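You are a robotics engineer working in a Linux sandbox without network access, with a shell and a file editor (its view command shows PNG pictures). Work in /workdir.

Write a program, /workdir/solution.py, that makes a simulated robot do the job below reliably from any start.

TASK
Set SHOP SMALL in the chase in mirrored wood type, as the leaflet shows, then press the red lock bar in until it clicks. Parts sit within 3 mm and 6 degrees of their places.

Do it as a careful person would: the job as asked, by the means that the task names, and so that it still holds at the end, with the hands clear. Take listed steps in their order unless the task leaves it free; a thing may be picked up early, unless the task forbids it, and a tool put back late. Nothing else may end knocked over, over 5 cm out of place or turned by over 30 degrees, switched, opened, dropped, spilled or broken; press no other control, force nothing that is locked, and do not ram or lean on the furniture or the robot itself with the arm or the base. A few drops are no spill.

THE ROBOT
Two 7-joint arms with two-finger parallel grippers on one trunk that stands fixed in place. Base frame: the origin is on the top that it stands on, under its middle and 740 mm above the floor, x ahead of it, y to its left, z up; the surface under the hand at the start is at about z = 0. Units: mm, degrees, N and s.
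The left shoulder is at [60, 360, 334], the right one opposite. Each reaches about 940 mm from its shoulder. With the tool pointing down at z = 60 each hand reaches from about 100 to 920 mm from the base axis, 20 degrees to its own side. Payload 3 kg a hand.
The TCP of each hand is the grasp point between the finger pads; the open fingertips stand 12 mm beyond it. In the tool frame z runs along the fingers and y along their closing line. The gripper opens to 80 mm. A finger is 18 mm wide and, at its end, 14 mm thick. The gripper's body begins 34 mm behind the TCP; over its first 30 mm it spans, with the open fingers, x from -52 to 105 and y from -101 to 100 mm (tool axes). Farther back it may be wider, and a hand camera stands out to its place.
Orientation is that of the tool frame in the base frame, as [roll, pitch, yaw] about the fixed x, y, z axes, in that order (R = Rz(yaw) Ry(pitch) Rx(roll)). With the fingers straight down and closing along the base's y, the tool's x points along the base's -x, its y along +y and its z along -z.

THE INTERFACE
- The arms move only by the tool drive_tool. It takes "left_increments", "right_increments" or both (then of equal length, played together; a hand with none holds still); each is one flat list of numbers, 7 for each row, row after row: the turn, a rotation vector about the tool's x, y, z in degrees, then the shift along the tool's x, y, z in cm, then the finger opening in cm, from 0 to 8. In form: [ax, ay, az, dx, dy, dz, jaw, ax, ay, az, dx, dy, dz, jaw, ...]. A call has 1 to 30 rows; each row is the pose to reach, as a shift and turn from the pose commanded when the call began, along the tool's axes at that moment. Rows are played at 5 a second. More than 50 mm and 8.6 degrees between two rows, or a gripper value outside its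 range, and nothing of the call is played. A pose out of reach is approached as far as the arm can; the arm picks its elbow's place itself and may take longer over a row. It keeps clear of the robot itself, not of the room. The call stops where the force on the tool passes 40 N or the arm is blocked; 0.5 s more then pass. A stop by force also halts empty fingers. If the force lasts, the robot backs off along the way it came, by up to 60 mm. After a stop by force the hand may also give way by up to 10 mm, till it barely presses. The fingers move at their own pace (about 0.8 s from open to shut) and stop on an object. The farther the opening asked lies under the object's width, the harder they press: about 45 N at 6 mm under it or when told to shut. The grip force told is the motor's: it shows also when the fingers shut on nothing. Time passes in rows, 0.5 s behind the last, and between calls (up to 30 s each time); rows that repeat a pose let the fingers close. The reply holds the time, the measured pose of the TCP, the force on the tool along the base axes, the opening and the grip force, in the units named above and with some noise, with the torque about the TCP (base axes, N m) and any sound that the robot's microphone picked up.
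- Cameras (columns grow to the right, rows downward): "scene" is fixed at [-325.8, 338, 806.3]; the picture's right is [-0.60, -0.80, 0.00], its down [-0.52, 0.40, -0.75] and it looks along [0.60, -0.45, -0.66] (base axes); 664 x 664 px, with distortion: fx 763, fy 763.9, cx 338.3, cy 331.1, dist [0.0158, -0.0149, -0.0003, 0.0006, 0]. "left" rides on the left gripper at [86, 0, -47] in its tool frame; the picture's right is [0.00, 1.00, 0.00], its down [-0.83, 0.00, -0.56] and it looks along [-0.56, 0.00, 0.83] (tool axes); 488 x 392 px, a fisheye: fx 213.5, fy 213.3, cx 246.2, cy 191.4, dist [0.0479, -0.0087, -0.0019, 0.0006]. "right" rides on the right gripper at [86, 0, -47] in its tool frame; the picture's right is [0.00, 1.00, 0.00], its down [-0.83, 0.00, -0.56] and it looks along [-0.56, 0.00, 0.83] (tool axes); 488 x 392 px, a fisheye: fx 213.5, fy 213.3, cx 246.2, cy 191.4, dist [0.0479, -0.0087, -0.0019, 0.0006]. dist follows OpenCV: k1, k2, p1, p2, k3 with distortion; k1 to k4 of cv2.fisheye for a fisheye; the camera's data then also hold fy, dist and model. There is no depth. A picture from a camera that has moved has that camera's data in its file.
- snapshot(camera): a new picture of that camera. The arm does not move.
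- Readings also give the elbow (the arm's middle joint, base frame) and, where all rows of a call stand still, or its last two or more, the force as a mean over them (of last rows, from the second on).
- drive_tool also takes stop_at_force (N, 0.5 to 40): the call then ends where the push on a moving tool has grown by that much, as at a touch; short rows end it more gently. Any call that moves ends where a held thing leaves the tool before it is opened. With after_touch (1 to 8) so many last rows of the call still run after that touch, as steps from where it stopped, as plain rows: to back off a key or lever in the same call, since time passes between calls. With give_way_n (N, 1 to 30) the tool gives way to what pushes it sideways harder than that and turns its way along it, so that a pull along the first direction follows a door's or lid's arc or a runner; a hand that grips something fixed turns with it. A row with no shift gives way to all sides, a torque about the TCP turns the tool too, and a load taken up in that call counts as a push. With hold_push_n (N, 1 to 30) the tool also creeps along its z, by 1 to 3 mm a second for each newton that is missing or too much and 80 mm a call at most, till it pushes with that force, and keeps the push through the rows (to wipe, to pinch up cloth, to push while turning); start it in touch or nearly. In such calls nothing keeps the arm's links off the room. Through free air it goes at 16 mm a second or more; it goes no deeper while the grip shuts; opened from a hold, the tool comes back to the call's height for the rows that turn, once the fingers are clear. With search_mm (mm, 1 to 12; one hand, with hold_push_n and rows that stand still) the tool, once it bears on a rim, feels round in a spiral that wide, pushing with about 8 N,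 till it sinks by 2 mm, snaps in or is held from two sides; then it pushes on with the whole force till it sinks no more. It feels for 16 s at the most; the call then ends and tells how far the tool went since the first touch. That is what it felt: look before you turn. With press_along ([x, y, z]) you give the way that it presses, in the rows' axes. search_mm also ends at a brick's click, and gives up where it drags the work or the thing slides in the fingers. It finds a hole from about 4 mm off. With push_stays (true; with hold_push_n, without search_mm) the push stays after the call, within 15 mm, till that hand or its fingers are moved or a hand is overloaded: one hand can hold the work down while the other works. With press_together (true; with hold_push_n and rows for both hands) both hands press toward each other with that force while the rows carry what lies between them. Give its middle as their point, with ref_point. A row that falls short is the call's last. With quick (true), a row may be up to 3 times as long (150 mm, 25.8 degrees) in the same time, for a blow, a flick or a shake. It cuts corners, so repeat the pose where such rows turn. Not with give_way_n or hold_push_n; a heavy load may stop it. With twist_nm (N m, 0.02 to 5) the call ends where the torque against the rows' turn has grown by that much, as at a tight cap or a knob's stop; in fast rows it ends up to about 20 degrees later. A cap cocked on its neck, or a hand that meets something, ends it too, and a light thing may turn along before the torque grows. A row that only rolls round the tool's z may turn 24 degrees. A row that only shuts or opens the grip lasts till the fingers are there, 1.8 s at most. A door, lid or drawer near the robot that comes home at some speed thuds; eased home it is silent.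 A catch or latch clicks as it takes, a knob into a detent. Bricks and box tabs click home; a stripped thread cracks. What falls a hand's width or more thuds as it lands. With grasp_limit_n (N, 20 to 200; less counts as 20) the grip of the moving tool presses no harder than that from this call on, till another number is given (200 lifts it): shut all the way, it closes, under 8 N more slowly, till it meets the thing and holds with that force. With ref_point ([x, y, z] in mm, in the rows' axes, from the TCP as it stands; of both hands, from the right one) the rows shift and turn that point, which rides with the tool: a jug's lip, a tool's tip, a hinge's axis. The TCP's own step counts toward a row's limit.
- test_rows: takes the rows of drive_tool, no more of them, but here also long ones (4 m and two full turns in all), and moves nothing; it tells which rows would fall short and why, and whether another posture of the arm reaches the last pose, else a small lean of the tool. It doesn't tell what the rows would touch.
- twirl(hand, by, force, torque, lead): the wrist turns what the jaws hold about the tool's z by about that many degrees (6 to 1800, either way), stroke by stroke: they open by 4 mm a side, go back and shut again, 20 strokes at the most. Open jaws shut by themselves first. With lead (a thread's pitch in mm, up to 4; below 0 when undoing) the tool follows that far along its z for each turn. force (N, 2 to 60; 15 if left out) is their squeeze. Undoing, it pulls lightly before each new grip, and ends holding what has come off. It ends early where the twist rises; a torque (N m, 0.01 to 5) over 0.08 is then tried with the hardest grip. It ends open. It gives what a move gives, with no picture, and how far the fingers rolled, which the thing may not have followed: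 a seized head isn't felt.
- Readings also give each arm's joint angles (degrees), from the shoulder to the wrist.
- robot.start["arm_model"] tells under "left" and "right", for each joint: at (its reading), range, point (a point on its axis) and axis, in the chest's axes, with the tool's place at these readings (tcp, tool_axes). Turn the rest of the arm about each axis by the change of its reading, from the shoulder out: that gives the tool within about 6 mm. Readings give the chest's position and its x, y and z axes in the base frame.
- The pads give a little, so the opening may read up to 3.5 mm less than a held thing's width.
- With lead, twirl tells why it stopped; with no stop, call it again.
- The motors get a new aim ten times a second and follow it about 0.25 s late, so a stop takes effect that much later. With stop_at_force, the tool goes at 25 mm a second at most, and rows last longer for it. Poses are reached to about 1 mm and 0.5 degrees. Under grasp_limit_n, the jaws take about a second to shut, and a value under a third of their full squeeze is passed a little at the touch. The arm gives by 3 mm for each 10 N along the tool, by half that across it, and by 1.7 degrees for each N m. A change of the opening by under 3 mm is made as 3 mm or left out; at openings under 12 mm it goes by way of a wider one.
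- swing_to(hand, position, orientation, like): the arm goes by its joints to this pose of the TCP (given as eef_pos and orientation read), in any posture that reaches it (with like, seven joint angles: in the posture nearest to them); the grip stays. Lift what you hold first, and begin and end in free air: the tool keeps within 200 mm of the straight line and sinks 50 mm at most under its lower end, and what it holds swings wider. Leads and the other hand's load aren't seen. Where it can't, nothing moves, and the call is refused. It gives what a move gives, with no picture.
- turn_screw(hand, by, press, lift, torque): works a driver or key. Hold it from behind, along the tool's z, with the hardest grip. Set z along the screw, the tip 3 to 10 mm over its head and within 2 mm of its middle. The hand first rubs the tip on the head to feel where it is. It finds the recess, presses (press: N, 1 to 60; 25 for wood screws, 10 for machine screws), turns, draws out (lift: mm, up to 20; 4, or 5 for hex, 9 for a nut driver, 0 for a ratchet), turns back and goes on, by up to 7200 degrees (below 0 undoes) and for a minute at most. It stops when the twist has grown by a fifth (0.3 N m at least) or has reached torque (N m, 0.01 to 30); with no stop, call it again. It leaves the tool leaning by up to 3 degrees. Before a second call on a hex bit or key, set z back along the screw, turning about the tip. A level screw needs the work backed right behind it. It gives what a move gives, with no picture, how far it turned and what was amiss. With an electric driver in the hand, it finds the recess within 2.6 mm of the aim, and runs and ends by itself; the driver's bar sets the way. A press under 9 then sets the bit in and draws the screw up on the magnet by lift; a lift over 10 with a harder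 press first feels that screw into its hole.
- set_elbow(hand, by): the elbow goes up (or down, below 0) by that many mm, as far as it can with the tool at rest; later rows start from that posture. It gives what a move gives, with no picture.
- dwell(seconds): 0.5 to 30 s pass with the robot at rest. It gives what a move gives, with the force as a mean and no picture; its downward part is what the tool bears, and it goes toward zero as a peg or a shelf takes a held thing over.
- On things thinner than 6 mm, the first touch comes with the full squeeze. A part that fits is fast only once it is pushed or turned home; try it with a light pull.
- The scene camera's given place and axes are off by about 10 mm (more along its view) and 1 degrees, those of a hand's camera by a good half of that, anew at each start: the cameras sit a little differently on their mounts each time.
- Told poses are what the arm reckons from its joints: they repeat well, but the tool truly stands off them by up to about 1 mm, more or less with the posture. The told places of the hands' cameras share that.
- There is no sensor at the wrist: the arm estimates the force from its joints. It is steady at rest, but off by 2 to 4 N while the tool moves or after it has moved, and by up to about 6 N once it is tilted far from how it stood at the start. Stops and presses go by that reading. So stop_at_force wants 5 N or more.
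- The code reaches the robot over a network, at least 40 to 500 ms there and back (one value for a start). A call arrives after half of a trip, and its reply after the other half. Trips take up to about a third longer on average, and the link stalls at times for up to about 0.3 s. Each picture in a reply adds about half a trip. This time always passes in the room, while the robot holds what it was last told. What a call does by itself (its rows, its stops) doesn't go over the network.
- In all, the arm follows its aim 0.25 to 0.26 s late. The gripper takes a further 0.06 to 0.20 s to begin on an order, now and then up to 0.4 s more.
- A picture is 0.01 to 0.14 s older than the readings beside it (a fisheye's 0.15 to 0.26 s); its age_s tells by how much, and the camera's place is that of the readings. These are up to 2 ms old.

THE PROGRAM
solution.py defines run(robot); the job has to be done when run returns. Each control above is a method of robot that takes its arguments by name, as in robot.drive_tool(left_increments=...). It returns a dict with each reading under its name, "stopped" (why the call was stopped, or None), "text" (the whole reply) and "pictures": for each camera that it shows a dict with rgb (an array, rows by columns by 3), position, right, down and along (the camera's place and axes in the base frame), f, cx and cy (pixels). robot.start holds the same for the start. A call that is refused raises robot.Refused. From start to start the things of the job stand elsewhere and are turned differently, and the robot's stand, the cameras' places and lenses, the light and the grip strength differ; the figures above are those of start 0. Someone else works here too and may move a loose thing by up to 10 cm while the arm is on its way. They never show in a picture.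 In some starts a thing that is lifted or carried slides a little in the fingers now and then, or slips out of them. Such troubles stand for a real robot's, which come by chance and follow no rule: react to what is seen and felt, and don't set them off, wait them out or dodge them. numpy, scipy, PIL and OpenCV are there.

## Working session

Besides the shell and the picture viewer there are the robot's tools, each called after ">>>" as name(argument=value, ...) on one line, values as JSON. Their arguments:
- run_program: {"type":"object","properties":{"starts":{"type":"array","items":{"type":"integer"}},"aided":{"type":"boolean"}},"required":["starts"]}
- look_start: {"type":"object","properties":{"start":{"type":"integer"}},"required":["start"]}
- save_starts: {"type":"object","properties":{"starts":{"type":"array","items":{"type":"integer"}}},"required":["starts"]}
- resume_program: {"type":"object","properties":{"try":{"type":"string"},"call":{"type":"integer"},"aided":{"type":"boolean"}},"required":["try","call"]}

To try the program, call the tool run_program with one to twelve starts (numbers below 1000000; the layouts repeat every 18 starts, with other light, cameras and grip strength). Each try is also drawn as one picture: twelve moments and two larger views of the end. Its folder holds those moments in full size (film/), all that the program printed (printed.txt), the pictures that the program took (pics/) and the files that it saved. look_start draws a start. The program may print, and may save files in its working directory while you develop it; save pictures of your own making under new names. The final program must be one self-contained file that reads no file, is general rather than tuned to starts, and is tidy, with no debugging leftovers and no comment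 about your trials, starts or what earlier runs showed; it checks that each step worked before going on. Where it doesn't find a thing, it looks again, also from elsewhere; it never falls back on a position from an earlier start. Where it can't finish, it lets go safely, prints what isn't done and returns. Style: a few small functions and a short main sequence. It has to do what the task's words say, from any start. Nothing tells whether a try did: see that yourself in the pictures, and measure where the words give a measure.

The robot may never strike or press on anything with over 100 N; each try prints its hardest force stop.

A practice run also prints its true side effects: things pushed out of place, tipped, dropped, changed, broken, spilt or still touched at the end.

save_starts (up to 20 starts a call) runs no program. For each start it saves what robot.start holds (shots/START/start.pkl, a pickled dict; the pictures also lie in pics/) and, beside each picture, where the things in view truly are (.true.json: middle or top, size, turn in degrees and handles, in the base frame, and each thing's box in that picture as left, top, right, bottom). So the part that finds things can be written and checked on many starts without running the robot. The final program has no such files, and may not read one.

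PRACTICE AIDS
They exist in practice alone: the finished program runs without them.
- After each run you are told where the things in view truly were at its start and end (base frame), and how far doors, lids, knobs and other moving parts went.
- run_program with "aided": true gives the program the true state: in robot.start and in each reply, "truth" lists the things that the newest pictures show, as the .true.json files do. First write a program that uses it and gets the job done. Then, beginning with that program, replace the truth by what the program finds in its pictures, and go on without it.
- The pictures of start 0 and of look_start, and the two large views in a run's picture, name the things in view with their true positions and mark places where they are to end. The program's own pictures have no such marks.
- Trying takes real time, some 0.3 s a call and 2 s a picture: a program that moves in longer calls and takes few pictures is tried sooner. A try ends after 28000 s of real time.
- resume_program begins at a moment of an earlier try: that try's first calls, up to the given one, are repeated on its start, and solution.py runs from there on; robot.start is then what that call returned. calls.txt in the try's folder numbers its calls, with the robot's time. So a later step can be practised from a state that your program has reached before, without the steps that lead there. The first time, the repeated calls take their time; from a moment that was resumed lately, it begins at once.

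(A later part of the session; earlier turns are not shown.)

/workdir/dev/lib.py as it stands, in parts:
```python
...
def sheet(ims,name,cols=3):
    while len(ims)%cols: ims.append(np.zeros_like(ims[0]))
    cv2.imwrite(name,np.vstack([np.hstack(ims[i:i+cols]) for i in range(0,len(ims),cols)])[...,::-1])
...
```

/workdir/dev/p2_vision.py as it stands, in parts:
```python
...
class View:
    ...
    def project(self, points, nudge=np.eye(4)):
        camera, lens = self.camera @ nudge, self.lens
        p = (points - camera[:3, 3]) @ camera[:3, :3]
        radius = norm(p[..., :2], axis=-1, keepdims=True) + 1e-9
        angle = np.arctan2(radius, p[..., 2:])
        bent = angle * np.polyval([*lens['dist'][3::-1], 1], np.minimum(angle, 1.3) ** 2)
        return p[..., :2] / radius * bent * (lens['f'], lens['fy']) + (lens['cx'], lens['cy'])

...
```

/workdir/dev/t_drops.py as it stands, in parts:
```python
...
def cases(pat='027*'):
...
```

```bash
cd /workdir/dev; cat p4_job.py
```

```text
# ------------------------------------------------------------------ what is where

def slab(height):
    return box((-2000, -2000, -500), (2000, 2000, height))


def hand_at(x, y, z, heading):
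    """A tool pose with the fingers down and the camera looking along a heading."""
    return pose(x, y, z, rz=heading) @ DOWN


# Hand poses from which the left camera looks over the bench; the right one's are their mirror images.
OVERVIEW = [(420, 250, 310, 0), (400, 220, 310, 180)]
SEARCH = [(450, 480, 200, 0), (380, 480, 200, 180), (330, 60, 200, 0), (300, 60, 220, 180), (400, 250, 200, 90),
          (400, 250, 200, -90), (-20, 90, 320, 180), (640, 330, 320, -90), (640, 330, 320, 90)]


class Bench:
    """The robot at its bench, and what it knows of the things there."""

    def __init__(self, robot):
        self.robot = robot
        self.arms = [Arm(robot, 'left'), Arm(robot, 'right')]
        self.chase = self.leaflet = None
        self.loose, self.set = [], []
        self.failed = []    # arms and tool poses with which a grip went wrong

    def other(self, arm):
        return self.arms[1 - self.arms.index(arm)]

    def tall(self, arm, parked=True):
        """What an arm has to keep clear of, with the other arm parked or as it stands."""
        other = self.other(arm)
        leaflet = [slab(275)] if self.leaflet is None else placed(self.leaflet, LEAFLET_BOXES, 8)
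        return leaflet + placed(np.eye(4), MAST + other.boxes(PARK if parked else other.joints), 6)

    def low(self, but=None):
        """The bench, the chase and the parts, which the fingers have to keep clear of."""
        parts = [b for part in self.loose + self.set if part is not but for b in part.boxes(1.5)]
        return [slab(1.5)] + placed(self.chase, CHASE_WALLS + CHASE_PLATE, 1) + parts

    def travel(self, arm, joints, load=None):
        """Swing an arm to a posture above all parts, with the other arm out of its way."""
        other = self.other(arm)
        if not other.parked and joints is not PARK:
            self.travel(other, PARK)
        points = np.vstack([hand_points(round(arm.width)), *([] if load is None else [load])])
        low = [slab(32)] + [b for part in self.loose + self.set if part.middle[2] > 17 for b in part.boxes(3)]
        for stop in arm.route(arm.joints, joints, points, self.tall(arm, parked=False), low):
            arm.swing(stop, 50 if load is None else 25)
        arm.parked = joints is PARK

    def hover(self, arm, tool):
        joints, cost = arm.postures(tool[None], self.tall(arm), 0)
        if np.isinf(cost[0]):
            raise Setback(f"the {arm.side} hand can't get there")
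        self.travel(arm, joints[0])

    def snap(self, arm, jaw=None):
        arm.drive(jaw=jaw, rest=2 if jaw in (None, arm.jaw) else 5)
        other = self.other(arm)
        picture = self.robot.snapshot(camera=arm.side)['pictures'][arm.side]
        return View(picture, arm, MAST + arm.base + other.boxes(other.joints))

    def views(self, arm, tools):
        """Pictures from those of some tool poses that the arm can get to."""
        for tool in tools:
            try:
                self.hover(arm, tool)
            except Setback:
                continue
            yield self.snap(arm, 80)

    def sweep(self, spots):
        for arm in self.arms:
            yield from self.views(arm, [hand_at(x, arm.out * y, z, arm.out * turn) for x, y, z, turn in spots])

    def blinds(self):
        return placed(self.leaflet, LEAFLET_BOXES, 6) + placed(self.chase, [box((-85, -77, 0), (85, 77, RIM + 1))]) + \
            [b for part in self.set for b in part.boxes(1)]

    def notice(self, view):
        """Bring the list of loose parts up to date with a view."""
        found, kept = find_parts(view, self.blinds()), []
        for old in self.loose:
            again = refit(old, view, placed(self.leaflet, LEAFLET_BOXES, 6))
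            twins = [part for part in found if distance(part.middle[None], old.boxes(6)) < 0]
            found = [part for part in found if part not in twins]
            best = min(twins + [again] * bool(again.support > 0.5), key=lambda part: part.doubt, default=None)
            if best and best.doubt < max(old.doubt, 350):
                kept.append(best)
            elif best or again.doubt - 400 * (1 - again.support) > 400:
                kept.append(old)
        self.loose = kept + found

    def survey(self):
        """Find the chase, the leaflet and the parts, and measure against the chase how the cameras sit."""
        for arm in self.arms:
            arm.drive([raised(arm.tool, max(0, 320 - arm.tool[2, 3]))], 80)
        views, further = list(self.sweep(OVERVIEW)), self.sweep([(x, y, 320, turn) for x, y, _, turn in SEARCH])
        self.chase, self.leaflet = find_chase(views), find_leaflet(views)
        while self.chase is None or self.leaflet is None:
            views.append(next(further, None))
            if views[-1] is None:
                raise Setback("the chase or the leaflet can't be found")
            self.chase, self.leaflet = find_chase(views), find_leaflet(views)
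        for arm in self.arms[::-1]:
            close = list(self.views(arm, [self.chase @ pose(rz=turn) @ hand_at(-15, 0, 120, 0) for turn in (0, 90, 180)]))
            self.chase = calibrate(arm, close + [view for view in views if view.arm is arm], self.chase)
            views += close
        self.leaflet = fit_leaflet(views, self.leaflet)[0]
        for view in views:
            self.notice(view)

    def find(self, name):
        """A loose part of this name; the one nearest to the chase goes first."""
        further = self.sweep(OVERVIEW + SEARCH)
        while not any(part.name == name for part in self.loose):
            view = next(further, None)
            if view is None:
                raise Setback(f"the {name} can't be found")
            self.notice(view)
        return min((part for part in self.loose if part.name == name),
                   key=lambda part: norm(part.middle - self.chase[:3, 3]))


# ------------------------------------------------------------------ choosing a grip

SPARE = 12    # how much wider than a part the fingers come down


@dataclass(eq=False)
class Grip:
    pose: np.ndarray       # of the tool in the part's frame, once the jaws are shut
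    width: float
    cost: float = 0
    twist: float = 0       # the jaws may come down turned or shifted, and draw the part in as they shut
    shift: float = 0

    @property
    def opening(self):
        return round(self.width + SPARE + 2 * abs(self.shift) + abs(self.twist) / 2)

    def tool(self, T):
        """The tool's pose at a part in this pose, before the jaws shut."""
        tool = T @ self.pose
        return pose(*tool[:3, 3], rz=self.twist) @ pose(*-tool[:3, 3]) @ tool @ pose(y=self.shift)


@dataclass
class Move:
    """A way to carry a part, with the arm's postures above both ends."""
    arm: Arm
    grip: Grip
    start: np.ndarray
    cost: float
    goal: np.ndarray = None
    end: np.ndarray = None
    sets: bool = False    # into the chase, rather than on to the bench


def setting_grips(kind):
    height, width = kind.grip
    return [Grip(pose(z=height, rz=turn) @ DOWN, width) for turn in (0, 180)]


@cache
def laying_grips(kind):
    """Grips from all sides and at several depths."""
    onto = [pose(rz=90), np.eye(4), pose(rx=90)]
    grips = [Grip(pose(*point) @ onto[axis] @ pose(ry=lean) @ pose(z=back, rz=turn) @ DOWN, width, back / 10)
             for point, axis, width in kind.holds for lean in np.arange(0, 360, 7.5) for turn in (0, 180)
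             for back in (0, 4, 7, 10)]
    return [g for g in grips if distance(carried(g.pose, hand_points(g.width + 2)), kind.boxes).min() > 0.5]


def sweeping(grips):
    """Grips for a part in a tight spot."""
    grips = [replace(g, cost=g.cost + abs(twist) / 15 + abs(shift) / 12, twist=twist, shift=shift)
             for g in grips for twist in (-30, -15, 0, 15, 30) for shift in (-24, -12, 0, 12, 24)]
    return [g for g in grips if g.opening <= 80]


def from_above(grip, rest):
    tool = rest @ grip.pose
    return tool[2, 2] < -0.49 and abs(tool[2, 1]) < 0.2 and carried(tool, hand_points(grip.opening))[:, 2].min() > 1.5


def righted(kind, grip):
    """How a part that is turned upright is let go: a little tipped, as the hand can't lean far enough."""
    return min((kind.resting(pose(0, 0, 0, *grip.pose[:3, 1] * tip)) for tip in (-12, 12)),
               key=lambda T: (T @ grip.pose)[2, 2])


def approaches(bench, arm, part, tools, openings, most=150):
    """For tool poses at a part: the postures above them and their costs (inf where the hand has no room)."""
    joints, costs = np.zeros((len(tools), 7)), np.full(len(tools), np.inf)
    tall = bench.tall(arm)
    obstacles = tall + bench.low(but=part)
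    lean = np.degrees(np.arccos(np.clip(-tools[:, 2, 2], -1, 1)))
    for opening in set(openings):
        mine = (lean < 61) & (abs(tools[:, 2, 1]) < 0.2) & (np.array(openings) == opening)
        gap = distance(carried(tools[mine], hand_points(opening)), obstacles).min(1, initial=np.inf)
        costs[mine] = np.where(gap > 0, np.exp(-abs(gap) / 2) + (lean[mine] / 35) ** 2, np.inf)
    free = np.isfinite(costs)
    if free.any():
        joints[free], strain = arm.postures(tools[free], tall)
        costs[free] += strain
    return joints, costs


def pickups(bench, part, grips):
    """The ways to take a part up with these grips, the easiest first."""
    moves, tools = [], np.array([g.tool(part.pose) for g in grips]).reshape(-1, 4, 4)
    for arm in bench.arms:
        for grip, tool, start, cost in zip(grips, tools, *approaches(bench, arm, part, tools, [g.opening for g in grips])):
            if np.isfinite(cost):
                failures = sum(arm is a and near(T, tool) for a, T in bench.failed)
                there = near(arm.tool, raised(tool))
                moves.append(Move(arm, grip, start, cost + grip.cost + 0.4 * arm.parked + 4 * failures - 2 * there))
    return sorted(moves, key=lambda move: move.cost)


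def plan_setting(bench, part, goal):
    """The easiest move that takes a part straight to its goal in the chase; None if there is none."""
    moves = []
    goals = [goal, goal @ pose(rz=180)] if part.kind.either_way else [goal]
    for move in pickups(bench, part, setting_grips(part.kind)):
        ends, costs = move.arm.postures(np.array(goals) @ move.grip.pose, bench.tall(move.arm), LIFT - BED)
        moves += [replace(move, goal=T, end=end, sets=True, cost=move.cost + cost + abs(end - move.start).max() / 400)
                  for T, end, cost in zip(goals, ends, costs) if np.isfinite(cost)]
    return min(moves, key=lambda move: move.cost, default=None)


def free_spots(bench, part):
    """A few places near the chase with room for a part and the fingers, the roomiest first."""
    spots = carried(bench.chase, np.array([(x, y, 3.0) for x in range(-360, 361, 30) for y in range(-210, 31, 30)]))
    tall = placed(bench.leaflet, LEAFLET_BOXES) + MAST + [b for arm in bench.arms for b in arm.base]
    room = np.minimum(distance(spots, bench.low()[1:]) - part.kind.size.max() / 2, distance(spots, tall) - 110)
    chosen = []
    for i in np.argsort(-room):
        if room[i] > 12 and len(chosen) < 5 and all(norm(spots[i] - spot) > 100 for spot in chosen):
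            chosen.append(spots[i])
    return [pose(x, y) for x, y, _ in chosen]


def plan_laying(bench, part, goal):
    """A move that lays a part out on the bench: ready to be set if possible, else ready to be turned upright."""
    kind, upright = part.kind, part.pose[2, 2] > 0.7
    lying = kind.resting(pose(0, 0, 0, *offset(part.pose)[3:]))
    grips = [g for g in laying_grips(kind) if from_above(g, lying)]
    turning = grips if upright else [g for g in grips if from_above(g, righted(kind, g))]
    spots = np.array([spot @ turn for spot in free_spots(bench, part) for turn in headings(45)]).reshape(-1, 4, 4)

    def reach(arm, grip, rest):
        return approaches(bench, arm, part, spots @ rest @ grip.pose, [grip.width + SPARE] * len(spots))

    aims = [(np.eye(4), turning, setting_grips(kind), 0), (lying, grips, turning, 3)][:2 - upright]
    found = []
    for rest, now, later, extra in aims + [(aims[-1][0], sweeping(grips), *aims[-1][2:])]:
        onward = np.min([reach(arm, grip, rest)[1] for arm in bench.arms for grip in later], axis=0)
        moves = []
        for move in pickups(bench, part, now)[:8]:
            let_go = rest if upright or rest is lying else righted(kind, move.grip)
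            ends, costs = reach(move.arm, move.grip, let_go)
            moves += [(spot @ rest, replace(move, goal=spot @ let_go, end=end,
                                            cost=move.cost + cost + extra + abs(end - move.start).max() / 200))
                      for spot, end, cost in zip(spots, ends, costs + onward) if np.isfinite(cost)]
        good = (move for settled, move in sorted(moves, key=lambda m: m[1].cost)[:10]
                if rest is lying or plan_setting(bench, Part(part.name, settled), goal))
        found += itertools.islice(good, 1)
        if any(move.cost < 5.5 + extra for move in found):
            break
    return min(found, key=lambda move: move.cost, default=None)
```

```bash
cd /workdir/dev; cat p5_main.py; cat dbg.py; cat x_job.py; cat mk.sh; cat lib.py; cat t_drops.py
```

```text
# ------------------------------------------------------------------ handling

def line_up(bench, name, goal):
    """Hover over a part until a fresh picture bears out the plan for it; return the part and the move."""
    for looks in range(8):
        part = bench.find(name)
        move = plan_setting(bench, part, goal) or plan_laying(bench, part, goal)
        if move is None:
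            raise Setback(f'there is no way to grip the {name}')
        if looks and near(move.arm.tool, raised(move.grip.tool(part.pose))):
            return part, move
        bench.travel(move.arm, move.start)
        bench.notice(bench.snap(move.arm, 80))
    raise Setback(f"the {name} can't be made out")


def holds(move):
    return move.grip.width - 4 < move.arm.width < move.grip.width + 2


def check_hold(part, move):
    if not holds(move):
        raise Setback(f'the {part.name} slipped out')


def take(bench, part, move):
    arm, tool = move.arm, move.grip.tool(part.pose)
    arm.drive([raised(tool, 30)], move.grip.opening, rest=2)
    if not arm.drive([tool], step=2.5, stop_at_force=8)['stopped']:
        arm.drive(jaw=0, rest=5)
    bench.loose.remove(part)
    if not holds(move):
        bench.failed.append((arm, tool))
        release(arm, move.grip.opening)
        raise Setback(f"the {part.name} wasn't gripped")
    arm.drive([raised(tool)], step=12)


def carry(bench, part, move):
    """Bring a held part over its goal; return a view from there and how the part sits in the hand."""
    arm, held = move.arm, inv(move.grip.pose)
    check_hold(part, move)
    bench.travel(arm, move.end, carried(held, part.kind.skin))
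    view = bench.snap(arm)
    check_hold(part, move)
    return view, in_hand(part, view, held)


def in_hand(part, view, held):
    """How a part sits in the hand that took a view, starting from how it should."""
    model = Part(part.name, view.tool @ held).edges(view)
    if part.kind.colour == 'black':
        body = edges(WOOD, prism(rectangle(*part.kind.size[:2] / 2), 0, 19.7), 1.5)
        model = np.vstack([model, body[body[:, 2] < 19]])
    T, support = fit(model, [view], view.tool @ held, (2.5, 0.7, 2.5, 0.3, 3, 1), (8, 5, 3, 2, 2), pivot=view.tool)
    print('held', part.name, offset(inv(view.tool) @ T @ inv(held)), '%.2f' % support)
    return inv(view.tool) @ T


def release(arm, width):
    arm.drive(jaw=width, rest=4)
    arm.drive([raised(arm.tool)], step=12)


def lay(bench, part, move, held):
    """Put a held part down on the bench."""
    move.arm.drive([raised(move.goal, -0.5) @ inv(held)], step=2.5, stop_at_force=8)
    release(move.arm, move.grip.width + SPARE)
    settled = pose(*move.goal[:2, 3], rz=heading(move.goal)) if move.goal[2, 2] > 0.7 else move.goal
    bench.loose.append(Part(part.name, settled, 400))


def locate_chase(bench, view, blinds=()):
    """The chase's pose as the arm that took the view has to reckon with it."""
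    blinds = [*blinds, *[b for part in bench.set for b in part.boxes(1.5)]]
    T, support = fit(CHASE_EDGES, [view], bench.chase, (2, 2, 1, 0.3, 0.3, 0.5), blinds=blinds)
    if support < 0.5:
        raise Setback("the chase can't be made out")
    return T


def seat(bench, part, move, view, held, slot):
    """Lower a held part into the chase with room to spare, feel it home and let go of it."""
    arm = move.arm
    place = locate_chase(bench, view, placed(arm.tool @ held, part.kind.boxes, 2)) @ slot
    flip = inv(bench.chase @ slot) @ move.goal

    def go(x, y, z, turn=0, step=2.5, **touch):
        reply = arm.drive([place @ pose(x, y, z, rz=turn) @ flip @ inv(held)], step=step, **touch)
        check_hold(part, move)
        if touch: print('   ', np.array([x, y, z]), '->', (inv(place) @ arm.tool @ held)[:3, 3], reply[arm.side + '_contact_force'])
        return (inv(place) @ arm.tool @ held)[:3, 3]

    def sink(x, y, z, turn=0, short_by=4):
        height = go(x, y, z, turn, stop_at_force=8)[2]
        if height > max(z, 0) + short_by:
            raise Setback(f'the {part.name} met something on its way in')
        return height

    if part.name == 'bar':
        go(0, 0, 26)
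        sink(0, 0, -2, short_by=7)
    elif part.name == 'strip':
        go(0, 0, 16, 20, step=6)
        go(0, 0, max(2, sink(0, 0, 2, 20)))
        sink(0, 0, -2)
    else:
        y = -2 if slot[1, 3] > 0 else 0
        z = 13 if slot[0, 3] - part.kind.size[0] / 2 < 6 - HALF_WIDTH else 3    # over the rim for a row's last
        go(-6, y, 28)
        sink(-6, y, z)
        x = go(3, y, z, step=0.7, stop_at_force=6)[0]
        if x < -1.5:
            x = go(3, y, z, step=0.7, stop_at_force=10)[0]
        z = sink(x, y, -2)
        if y:
            go(x, 0.7, z + 0.3)
    release(arm, move.grip.width + 4)
    return Part(part.name, bench.chase @ slot @ flip)


def deviation(bench, view, part):
    """How far a part in the chase is from where it should be: its shift and turn, and how much of it is seen."""
    chase = locate_chase(bench, view)
    others = [b for other in bench.set if other is not part for b in other.boxes()] + placed(chase, CHASE_WALLS)
    place = chase @ inv(bench.chase) @ part.pose
    seen = refit(Part(part.name, place), view, others, (2, 2, 0.1, 0.3, 0.3, 3))
    error = np.r_[(seen.middle - Part(part.name, place).middle) @ chase[:3, :3], apart(place, seen.pose)[1]]
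    print('set', part.name, error, '%.2f' % seen.support)
    return error, seen.support


def let_go(bench):
    """Put down whatever a hand holds, and lift the hands clear."""
    for arm in bench.arms:
        if arm.jaw == 0 and arm.width > 5:
            arm.drive([raised(arm.tool, 12 - arm.tool[2, 3])], step=2.5, stop_at_force=7)
            arm.drive(jaw=min(80, arm.width + 4), rest=4)
        if arm.tool[2, 3] < 70:
            arm.drive([raised(arm.tool, 70 - arm.tool[2, 3])], step=12)


def set_part(bench, name, slot):
    for _ in range(8):
        move = None
        try:
            part, move = line_up(bench, name, bench.chase @ slot)
            take(bench, part, move)
            view, held = carry(bench, part, move)
            if move.sets:
                bench.set.append(seat(bench, part, move, view, held, slot))
                return deviation(bench, bench.snap(move.arm, 80), bench.set[-1])
            lay(bench, part, move, held)
        except Setback as setback:
            print('SETBACK', setback, bench.robot.n)
            let_go(bench)
            if move is None:
                raise
            bench.notice(bench.snap(move.arm, 80))
    raise Setback(f"the {name} won't go in")


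def hand_over_chase(bench, spot, opening):
    """Hover with the handier arm over a tool pose in the chase; return the arm, that pose and the chase."""
    options = [(arm, T, *arm.postures((bench.chase @ T)[None], bench.tall(arm), 45))
               for arm in bench.arms for T in (spot, spot @ pose(rz=180))]
    arm, T, joints, cost = min(options, key=lambda o: o[3][0] + o[0].parked + abs(o[2] - o[0].joints).max() / 200)
    if np.isinf(cost[0]):
        raise Setback("no hand can get to the chase")
    bench.travel(arm, joints[0])
    return arm, T, locate_chase(bench, bench.snap(arm, opening))


def push_up(bench, parts, gap, places, opening, tip):
    """Push parts across a gap, away from the lock bar's side, with the fingertips at a height."""
    edge = min(carried(inv(bench.chase) @ part.pose, part.kind.skin)[:, 1].min() for part in parts)
    arm, tool, chase = hand_over_chase(bench, hand_at(0, edge - 9, tip + 12, 90), opening)
    for x in places:
        above, behind, home, back = (chase @ pose(x, y, z) @ tool for y, z in ((-4, 25), (-4, 0), (gap + 1.3, 0), (gap - 3, 0)))
        arm.drive([above])
        if arm.drive([behind], step=2.5, stop_at_force=8)['stopped']:
            raise Setback('the fingers met something in the chase')
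        reply = arm.drive([home], step=2, rest=1)
        print('  pushed', offset(inv(home) @ arm.tool), reply[arm.side + '_contact_force'])
        arm.drive([back, raised(back, 25)], step=8)
    arm.drive([raised(chase @ tool, 45)])
    view = bench.snap(arm, 80)
    for part in parts:
        part.pose = pose(*bench.chase[:3, 1] * gap) @ part.pose
    for part in parts:
        deviation(bench, view, part)


def press_bar(bench):
    arm, tool, chase = hand_over_chase(bench, hand_at(0, BAR_Y, BED + 36 + 12, 90), 0)
    for force in (15, 28, 37):
        arm.drive([raised(chase @ tool, 10)])
        arm.drive([raised(chase @ tool, -22)], step=1.5, stop_at_force=force)
        print('pressed', force, (arm.tool - chase @ tool)[2, 3], [a.clicked for a in bench.arms])
        if any(arm.clicked for arm in bench.arms):
            break
    arm.drive([raised(chase @ tool, 60)])
    view = bench.snap(arm, 80)
    for part in bench.set:
        deviation(bench, view, part)


# ------------------------------------------------------------------ the job

FAR_Y, STRIP_Y, NEAR_Y, BAR_Y = 36.6, 10.6, -15.4, -47.0
STRIP_GAP, ROW_GAP = 30, 18.2    # how far short of their places these are let go, as a finger has to fit in behind


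def row(names, y):
    """Names and slots, from the chase's right wall leftward."""
    ends = HALF_WIDTH - np.cumsum([0] + [KINDS[name].size[0] for name in names])
    return [(name, pose((right + left) / 2, y, BED)) for name, right, left in zip(names, ends, ends[1:])]


def job(bench):
    bench.survey()
    print(len(bench.loose), '; '.join(show(p) for p in bench.loose))
    for name, slot in row([*'SHOP', 'block'], FAR_Y):
        set_part(bench, name, slot)
    set_part(bench, 'strip', pose(0, STRIP_Y - STRIP_GAP, BED))
    push_up(bench, bench.set[-1:], STRIP_GAP, [0], 80, BED + 3)
    for name, slot in row('SMALL', NEAR_Y - ROW_GAP):
        set_part(bench, name, slot)
    push_up(bench, bench.set[-5:], ROW_GAP, [39, -45, -9], 12, RIM + 1.5)
    set_part(bench, 'bar', pose(0, BAR_Y, BED))
    press_bar(bench)

# ---- debugging wrapper
import pickle, time, traceback, builtins
np.set_printoptions(suppress=True, precision=1, linewidth=170)
LOG, CALLS = [], []
_dbg = open('dbg.txt', 'w')
say = builtins.print
def print(*a):
    say(*a, file=_dbg, flush=True)
class Spy:
    def __init__(self, robot):
        self._r = robot; self.start = robot.start; self.Refused = robot.Refused; self.n = 0; self.last = robot.start
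    def __getattr__(self, k):
        f = getattr(self._r, k)
        def g(**kw):
            self.n += 1
            try: r = f(**kw)
            except self.Refused as x:
                self.n -= 1
                print('   #%d REFUSED' % self.n, k, x); raise
            if k == 'snapshot':
                self.truth = r.get('truth'); return r
            self.last = r
            CALLS.append((self.n, k, kw, {a: b for a, b in r.items() if a not in ('text', 'truth', 'pictures')}))
            stopped = r.get('stopped') or ''
            if (stopped and 'as was asked' not in stopped) or r.get('heard'): print('   #%d t=%.0f' % (self.n, r['t']), k, stopped[:90], r.get('heard'))
            return r
        return g
_View = View.__init__
def _vinit(self, picture, arm, blinds):
    _View(self, picture, arm, blinds)
    LOG.append(dict(picture=picture, side=arm.side, tool=arm.tool, width=arm.width, blinds=blinds, mount=arm.mount, n=arm.robot.n, truth=arm.robot.truth))
    self.index = len(LOG) - 1
View.__init__ = _vinit
def show(p): return '%s(%.1f,%.1f,%.1f y%.1f r%.0f s%.2f)' % (p.name, *p.middle, heading(p.pose), p.doubt, p.support)
_take = take
def take(bench, part, move):
    print('#%d take' % bench.robot.n, show(part), move.arm.side, '%.1f' % move.cost, 'lean %.0f' % np.degrees(np.arccos(-(part.pose @ move.grip.pose)[2, 2].clip(-1, 1))), move.grip.twist, move.grip.shift, 'SET' if move.sets else 'LAY %s' % (None if move.goal is None else move.goal[:3, 3]))
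    return _take(bench, part, move)
def run(robot):
    robot = Spy(robot)
    bench = Bench(robot)
    try:
        job(bench)
    except Exception as e:
        print(traceback.format_exc()); say('FAILED', repr(e))
    say('cpu %.0f' % time.process_time(), 'chase', bench.chase[:3, 3], '%.1f' % heading(bench.chase))
    pickle.dump(dict(log=LOG, calls=CALLS, chase=bench.chase, leaflet=bench.leaflet, mounts={a.side: a.mount for a in bench.arms}, start={k: v for k, v in robot.start.items() if k != 'pictures'}), open('log.pkl', 'wb'))
#!/bin/bash
cd /workdir/dev; cat "$@" > ../solution.py; python -m py_compile ../solution.py && echo built
import os
import pickle,time,sys,json,glob
exec(''.join(open(f'/workdir/dev/{f}.py').read() for f in ('p1_geometry','p2_vision','p3_arm','p4_job')))
np.set_printoptions(suppress=True,precision=1,linewidth=170)
def yaw(T): return np.degrees(np.arctan2(T[1, 0], T[0, 0]))
def show(p): return '%s(%.1f,%.1f,%.1f y%.1f r%.0f s%.2f)' % (p.name, *p.middle, yaw(p.pose), p.doubt, p.support)
class FakeRobot:
    Refused=KeyError
def load(run):
    d=pickle.load(open(glob.glob(f'/workdir/runs/{run}/log.pkl')[0],'rb'))
    r=FakeRobot(); r.start=d['start']; b=Bench(r); b.chase,b.leaflet=d['chase'],d['leaflet']
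    arms={a.side:a for a in b.arms}; V=[]
    for a in b.arms: a.mount=d['mounts'][a.side]
    for e in d['log']:
        a=arms[e['side']]; a.tool,a.width=e['tool'],e['width']; v=View(e['picture'],a,e['blinds']); v.n=e['n']; v.truth=e['truth']; v.width=e['width']; V.append(v)
    return b,V,d
def draw(view,im,P,col,k,r=10):
    for p in view.project(P):
        if abs(p).max()<2000: cv2.circle(im,(int((p[0]+.5)*k*16-8),int((p[1]+.5)*k*16-8)),r,col,-1,cv2.LINE_AA,4)
def big(view,k): return cv2.resize(view.lens['rgb'],None,fx=k,fy=k,interpolation=cv2.INTER_CUBIC)
def sheet(ims,name,cols=3):
    while len(ims)%cols: ims.append(np.zeros_like(ims[0]))
    cv2.imwrite(name,np.vstack([np.hstack(ims[i:i+cols]) for i in range(0,len(ims),cols)])[...,::-1])
def overlay(v,part,blinds=(),k=6,half=48):
    c=v.project(part.middle[None])[0].astype(int); x0,y0=np.clip(c-half,0,(488-2*half,392-2*half))
    im=cv2.resize(v.lens['rgb'][y0:y0+2*half,x0:x0+2*half],None,fx=k,fy=k,interpolation=cv2.INTER_CUBIC)
    pts,pix,out=find_edges(v,part.edges(v),part.pose,2,blinds)
    pr=v.project(carried(part.pose,pts))
    for p,q,o in zip(pr,pix,out):
        ok=np.isfinite(q).all() and abs((p-q)@o)<.8
        P=tuple(((p-(x0,y0)+.5)*k).astype(int).tolist()); cv2.circle(im,P,2,(0,255,0) if ok else (255,0,0),-1)
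        if np.isfinite(q).all() and not ok: cv2.line(im,P,tuple(((q-(x0,y0)+.5)*k).astype(int).tolist()),(255,255,0),1)
    cv2.putText(im,'%s %.2f'%(part.name,part.support),(5,20),0,.6,(255,255,255),2)
    return im
NAMES={'spacing block':'block','spacing strip':'strip','lock bar':'bar'}
def true_parts(things):
    out=[]
    for t in things or []:
        n=t['name']; n=n[-1].upper() if n.startswith('type letter') else NAMES.get(n)
        if n is None: continue
        T=pose(*t['centre'],rz=t['yaw'])
        if n=='bar' and t['tilt']>45: out.append(Part(n,pose(*t['centre'][:2],0,rz=t['yaw'])@KINDS[n].resting(pose(rx=90))))
        else: out.append(Part(n,pose(*t['centre'][:2],t['foot_top_z'][0],rz=t['yaw'])))
    return out
exec(open('/workdir/dev/lib.py').read())
def tname(t): return t['name'][-1].upper() if t['name'].startswith('type letter') else NAMES.get(t['name'])
def cases(pat='027*'):
    for f in sorted(glob.glob(f'/workdir/runs/{pat}/drops.pkl')):
        run=f.split('/')[-2]; b,V,d=load(run); seen=[]
        for D in pickle.load(open(f,'rb')):
            W=[V[i] for i in D['views']]
            if not W: continue
            known=[Part(n,T) for n,T in D['known']]
            ts=[t for v in W for t in v.truth or [] if tname(t)==D['name'] and all(norm(p.middle-t['centre'])>6 for p in known) and all(norm(np.subtract(s,t['centre']))>3 for s in seen)]
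            t=min(ts,key=lambda t:norm(np.subtract(t['centre'][:2],D['spot'][:2])),default=None)
            yield run,b,D,W,known,t
            if t: seen.append(t['centre'])
if __name__=='__main__':
    ims=[]
    for run,b,D,W,known,t in cases():
        print(len(ims),run[4:],D['name'],len(W),t and (t['centre'],t['yaw'],t['tilt'],'moved %.0f'%norm(np.subtract(t['centre'][:2],D['spot'][:2]))))
        P=np.array([t['centre'] if t else D['spot']*(1,1,0)],float); v=min(W,key=lambda v:norm(v.camera[:3,3]-P)+1000*(not v.shows(P)[0]))
        c=v.project(P)[0].astype(int); h=70; x0,y0=np.clip(c-h,0,(488-2*h,392-2*h)); im=v.lens['rgb'][y0:y0+2*h,x0:x0+2*h].copy()
        cv2.putText(im,'%d %s'%(len(ims),D['name']),(2,12),0,.45,(255,255,255),1); ims.append(im)
    sheet(ims,'/tmp/a.png',8)
```

```bash
cd /workdir/dev; cat x_drop.py; cat t_mock.py; cat mock.sh; cat ed.py; time python t_drops.py
```

```text
def job(bench):
    bench.survey()
    rng = np.random.default_rng(int(abs(bench.chase[0,3]*1000+bench.chase[1,3]*777)))
    slots=row([*'SHOP','block'], FAR_Y)
    for name, slot in slots[:2]: set_part(bench, name, slot)
    names=[*'OPSMALL','block','strip','bar']; rng.shuffle(names)
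    drops=[]; dropped=[]
    for name in names:
        try:
            if not any(p.name==name for p in bench.loose): continue
            part=bench.find(name)
            move=plan_setting(bench,part,bench.chase@pose(0,0,BED)) if part.pose[2,2]>.7 else (pickups(bench,part,[g for g in laying_grips(part.kind) if from_above(g,part.pose)]) or [None])[0]
            if move is None: continue
            arm=move.arm; bench.travel(arm,move.start)
            v=bench.snap(arm,80); q=refit(part,v,[])
            if q.support<.5: continue
            part.pose=q.pose
            take(bench,part,move); held=inv(move.grip.pose)
            for _ in range(10):
                at=carried(bench.chase,np.array([[rng.uniform(-150,150),rng.uniform(-140,60),0]]))[0]
                if all(norm(at[:2]-d[:2])>60 for d in dropped): break
            for _ in range(30):
                T=pose(*at[:2],rng.uniform(85,100),rz=rng.uniform(0,360))@pose(rx=rng.uniform(-22,22),ry=rng.uniform(-50,50))@DOWN
                j,c=arm.postures(T[None],bench.tall(arm),0)
                if c[0]<3: break
            arm.drive([raised(arm.tool,50)])
            bench.travel(arm,j[0],carried(held,part.kind.skin))
            a=rng.uniform(0,6.28); arm.drive([pose(40*np.cos(a),40*np.sin(a))@arm.tool],jaw=min(80,move.grip.width+30),step=15,rest=2)
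            spot=arm.tool[:3,3].copy(); dropped.append(spot)
            arm.drive([raised(arm.tool,30)])
            first=len(LOG)
            tools=[hand_at(*spot[:2],z,turn) for z in (120,200) for turn in (0,90,180,270)]
            views=list(itertools.islice(bench.views(arm,tools),4))
            drops.append(dict(name=name,spot=spot,views=list(range(first,len(LOG))),known=[(p.name,p.pose) for p in bench.loose+bench.set]))
            pickle.dump(drops,open('drops.pkl','wb'))
        except Setback as e:
            print('SETBACK',name,e); let_go(bench)
exec(open('/workdir/dev/lib.py').read())
exec(open('/workdir/dev/p5_main.py').read())
import traceback,builtins
RUNS={0:'017_start0',**{s:f'019_start{s}' for s in (1,3,4,5,6)},**{s:f'020_start{s}' for s in (2,7,8,9,10,11,12,13,14,15,16,17)}}
def layout(s):
    b,V,d=load(RUNS[s]); things=[]
    for v in V[:10]:
        for t in v.truth or []:
            if all(norm(np.subtract(t['centre'],u['centre']))>12 for u in things): things.append(t)
    b=Bench(b.robot); b.chase,b.leaflet=d['chase'],d['leaflet']; b.loose=true_parts(things)
    for a in b.arms: a.joints=PARK.copy(); a.tool=a.chain(PARK[None])[0][0]; a.parked=True
    return b
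stats={}
def drive(self,poses=(),jaw=None,step=25,rest=0,**o):
    self.jaw=self.jaw if jaw is None else jaw; self.width=self.jaw if self.jaw else getattr(self,'held',0)
    for T in poses:
        j,ok=self.solve(T[None],self.joints[None],40); self.joints=j[0]; self.tool=T
        if not ok[0]: out.append('!unreached')
    return {'stopped':None,self.side+'_contact_force':[0,0,0]}
def swing(self,j,stride): stats['deg']+=abs(j-self.joints).max(); stats['n']+=1; self.joints=j.copy(); self.tool=self.chain(j[None])[0][0]; self.parked=False
Arm.drive,Arm.swing=drive,swing
_r=Arm.route
def route(self,start,goal,points,tall,low):
    t=time.time()
    try: r=_r(self,start,goal,points,tall,low)
    except Setback:
        builtins.print(self.side,self.joints,self.tool[:3,3],goal,self.chain(goal[None])[0][0,:3,3],self.clearance(np.array([self.joints,goal]),points,tall,low)); raise
    if time.time()-t>2: builtins.print('slow route %.0f'%(time.time()-t),self.joints,*r)
    return r
Arm.route=route
Bench.snap=lambda self,arm,jaw=None:(arm.drive(jaw=jaw),None)[1]
Bench.notice=lambda self,v:None
Bench.survey=lambda self:None
in_hand=lambda part,view,held:held
locate_chase=lambda b,v,bl=():b.chase
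deviation=lambda *a:(np.zeros(4),1)
_take=take
def take(b,p,m):
    m.arm.held=m.grip.width; out.append('%s%s%s%.0f'%(p.name[:2],m.arm.side[0],'' if m.sets else '*',m.cost)+('(%d,%d)'%(m.grip.twist,m.grip.shift))*bool(m.grip.twist or m.grip.shift)); _take(b,p,m)
def print(*a):
    if isinstance(a[0],str) and a[0]=='SETBACK': out.append('[%s]'%a[1])
if __name__=='__main__':
  for s in map(int,sys.argv[1:]) if sys.argv[1:] else range(18):
    out=[]; stats.update(deg=0,n=0); b=layout(s); b.robot.n=0; t=time.time(); n=len(b.loose)
    try: job(b)
    except Setback as e: out.append('FAILED '+str(e)+' '+' '.join(show(p)[:18] for p in b.loose if p.name in str(e).split()))
    builtins.print(s,n,' '.join(out),'| %d swings %.0f deg %.0fs'%(stats['n'],stats['deg'],time.time()-t),flush=True)
#!/bin/bash
cd /workdir/dev; export OMP_NUM_THREADS=1 OPENBLAS_NUM_THREADS=1
a=("$@"); [ ${#a[@]} = 0 ] && a=($(seq 0 17)); h=$(( (${#a[@]}+1)/2 ))
python t_mock.py "${a[@]:0:$h}" > /tmp/m1 2>&1 &
: > /tmp/m2; [ ${#a[@]} -gt 1 ] && python t_mock.py "${a[@]:$h}" > /tmp/m2 2>&1; wait; cat /tmp/m1 /tmp/m2
def sub(f,a,b):
    s=open(f).read(); assert s.count(a)==1,(f,a,s.count(a)); open(f,'w').write(s.replace(a,b))
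def cut(f,a,b,new):
    s=open(f).read(); i=s.index(a); j=s.index(b,i+1) if b else len(s); open(f,'w').write(s[:i]+new+s[j:])
0 start1 O 4 ([235.0, -84.0, 12.0], -165.0, 0, 'moved 61')
1 start1 L 4 ([241.0, -6.0, 12.0], 37.0, 180, 'moved 85')
2 start1 strip 4 ([325.0, -166.0, 21.0], -110.0, 90, 'moved 37')
3 start1 L 4 ([376.0, -61.0, 16.0], -69.0, 90, 'moved 19')
4 start1 A 4 ([402.0, 9.0, 18.0], 130.0, 154, 'moved 69')
5 start1 bar 4 ([247.0, -167.0, 10.0], -86.0, 90, 'moved 23')
6 start13 S 4 ([365.0, -274.0, 12.0], -125.0, 0, 'moved 49')
7 start13 strip 4 ([323.0, -62.0, 18.0], -94.0, 90, 'moved 23')
8 start13 M 4 ([310.0, 34.0, 18.0], -47.0, 90, 'moved 29')
9 start13 L 4 ([290.0, -141.0, 21.0], -117.0, 90, 'moved 75')
10 start13 L 4 ([227.0, -154.0, 15.0], 136.0, 169, 'moved 44')
11 start13 bar 4 ([244.0, -122.0, 24.0], 155.0, 85, 'moved 18')
12 start17 L 4 ([485.0, -67.0, 12.0], 6.0, 0, 'moved 126')
13 start17 L 4 ([164.0, -15.0, 10.0], -96.0, 90, 'moved 81')
14 start17 S 4 ([258.0, -171.0, 15.0], -140.0, 9, 'moved 29')
15 start17 bar 4 ([115.0, -64.0, 10.0], -84.0, 90, 'moved 257')
16 start17 P 4 ([210.0, -12.0, 12.0], -142.0, 0, 'moved 56')
17 start17 A 4 ([311.0, -19.0, 22.0], -83.0, 90, 'moved 23')
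18 start7 bar 4 ([208.0, -89.0, 18.0], 102.0, 0, 'moved 237')
19 start7 L 4 ([347.0, -37.0, 18.0], 89.0, 0, 'moved 40')
20 start7 M 4 ([276.0, -26.0, 16.0], -151.0, 169, 'moved 58')
21 start7 O 4 ([384.0, 194.0, 12.0], -38.0, 0, 'moved 89')
22 start7 S 4 ([347.0, 58.0, 25.0], 146.0, 21, 'moved 26')
23 start8 S 4 ([308.0, 71.0, 12.0], -117.0, 90, 'moved 86')
24 start8 bar 4 ([386.0, -143.0, 37.0], 71.0, 109, 'moved 52')
25 start9 P 4 ([317.0, -61.0, 18.0], 8.0, 180, 'moved 74')
26 start9 bar 4 ([419.0, -67.0, 23.0], 33.0, 116, 'moved 46')
27 start9 A 4 ([79.0, 133.0, 12.0], 180.0, 0, 'moved 186')
28 start9 block 4 ([316.0, 0.0, 26.0], -93.0, 90, 'moved 23')
29 start9 S 4 ([381.0, 104.0, 12.0], 61.0, 180, 'moved 74')
real	0m2.550s
user	0m2.358s
sys	0m0.352s
```

```bash
cd /workdir/dev; cat > t_a.py <<'E'
exec(open('t_drops.py').read().split("if __name__")[0])
ims=[]
for i,(run,b,D,W,known,t) in enumerate(cases()):
    if i not in (1,3,8,13,17,23): continue
    P=np.array([t['centre']],float)
    for v in W:
        c=v.project(P)[0].astype(int); h=50; x0,y0=np.clip(c-h,0,(488-2*h,392-2*h)); im=cv2.resize(v.lens['rgb'][y0:y0+2*h,x0:x0+2*h],None,fx=1.8,fy=1.8,interpolation=cv2.INTER_CUBIC)
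        cv2.putText(im,'%d %s'%(i,D['name']),(2,12),0,.45,(255,255,255),1); ims.append(im)
sheet(ims,'/tmp/a.png',8)
E
python t_a.py
```

```text
(no output)
```

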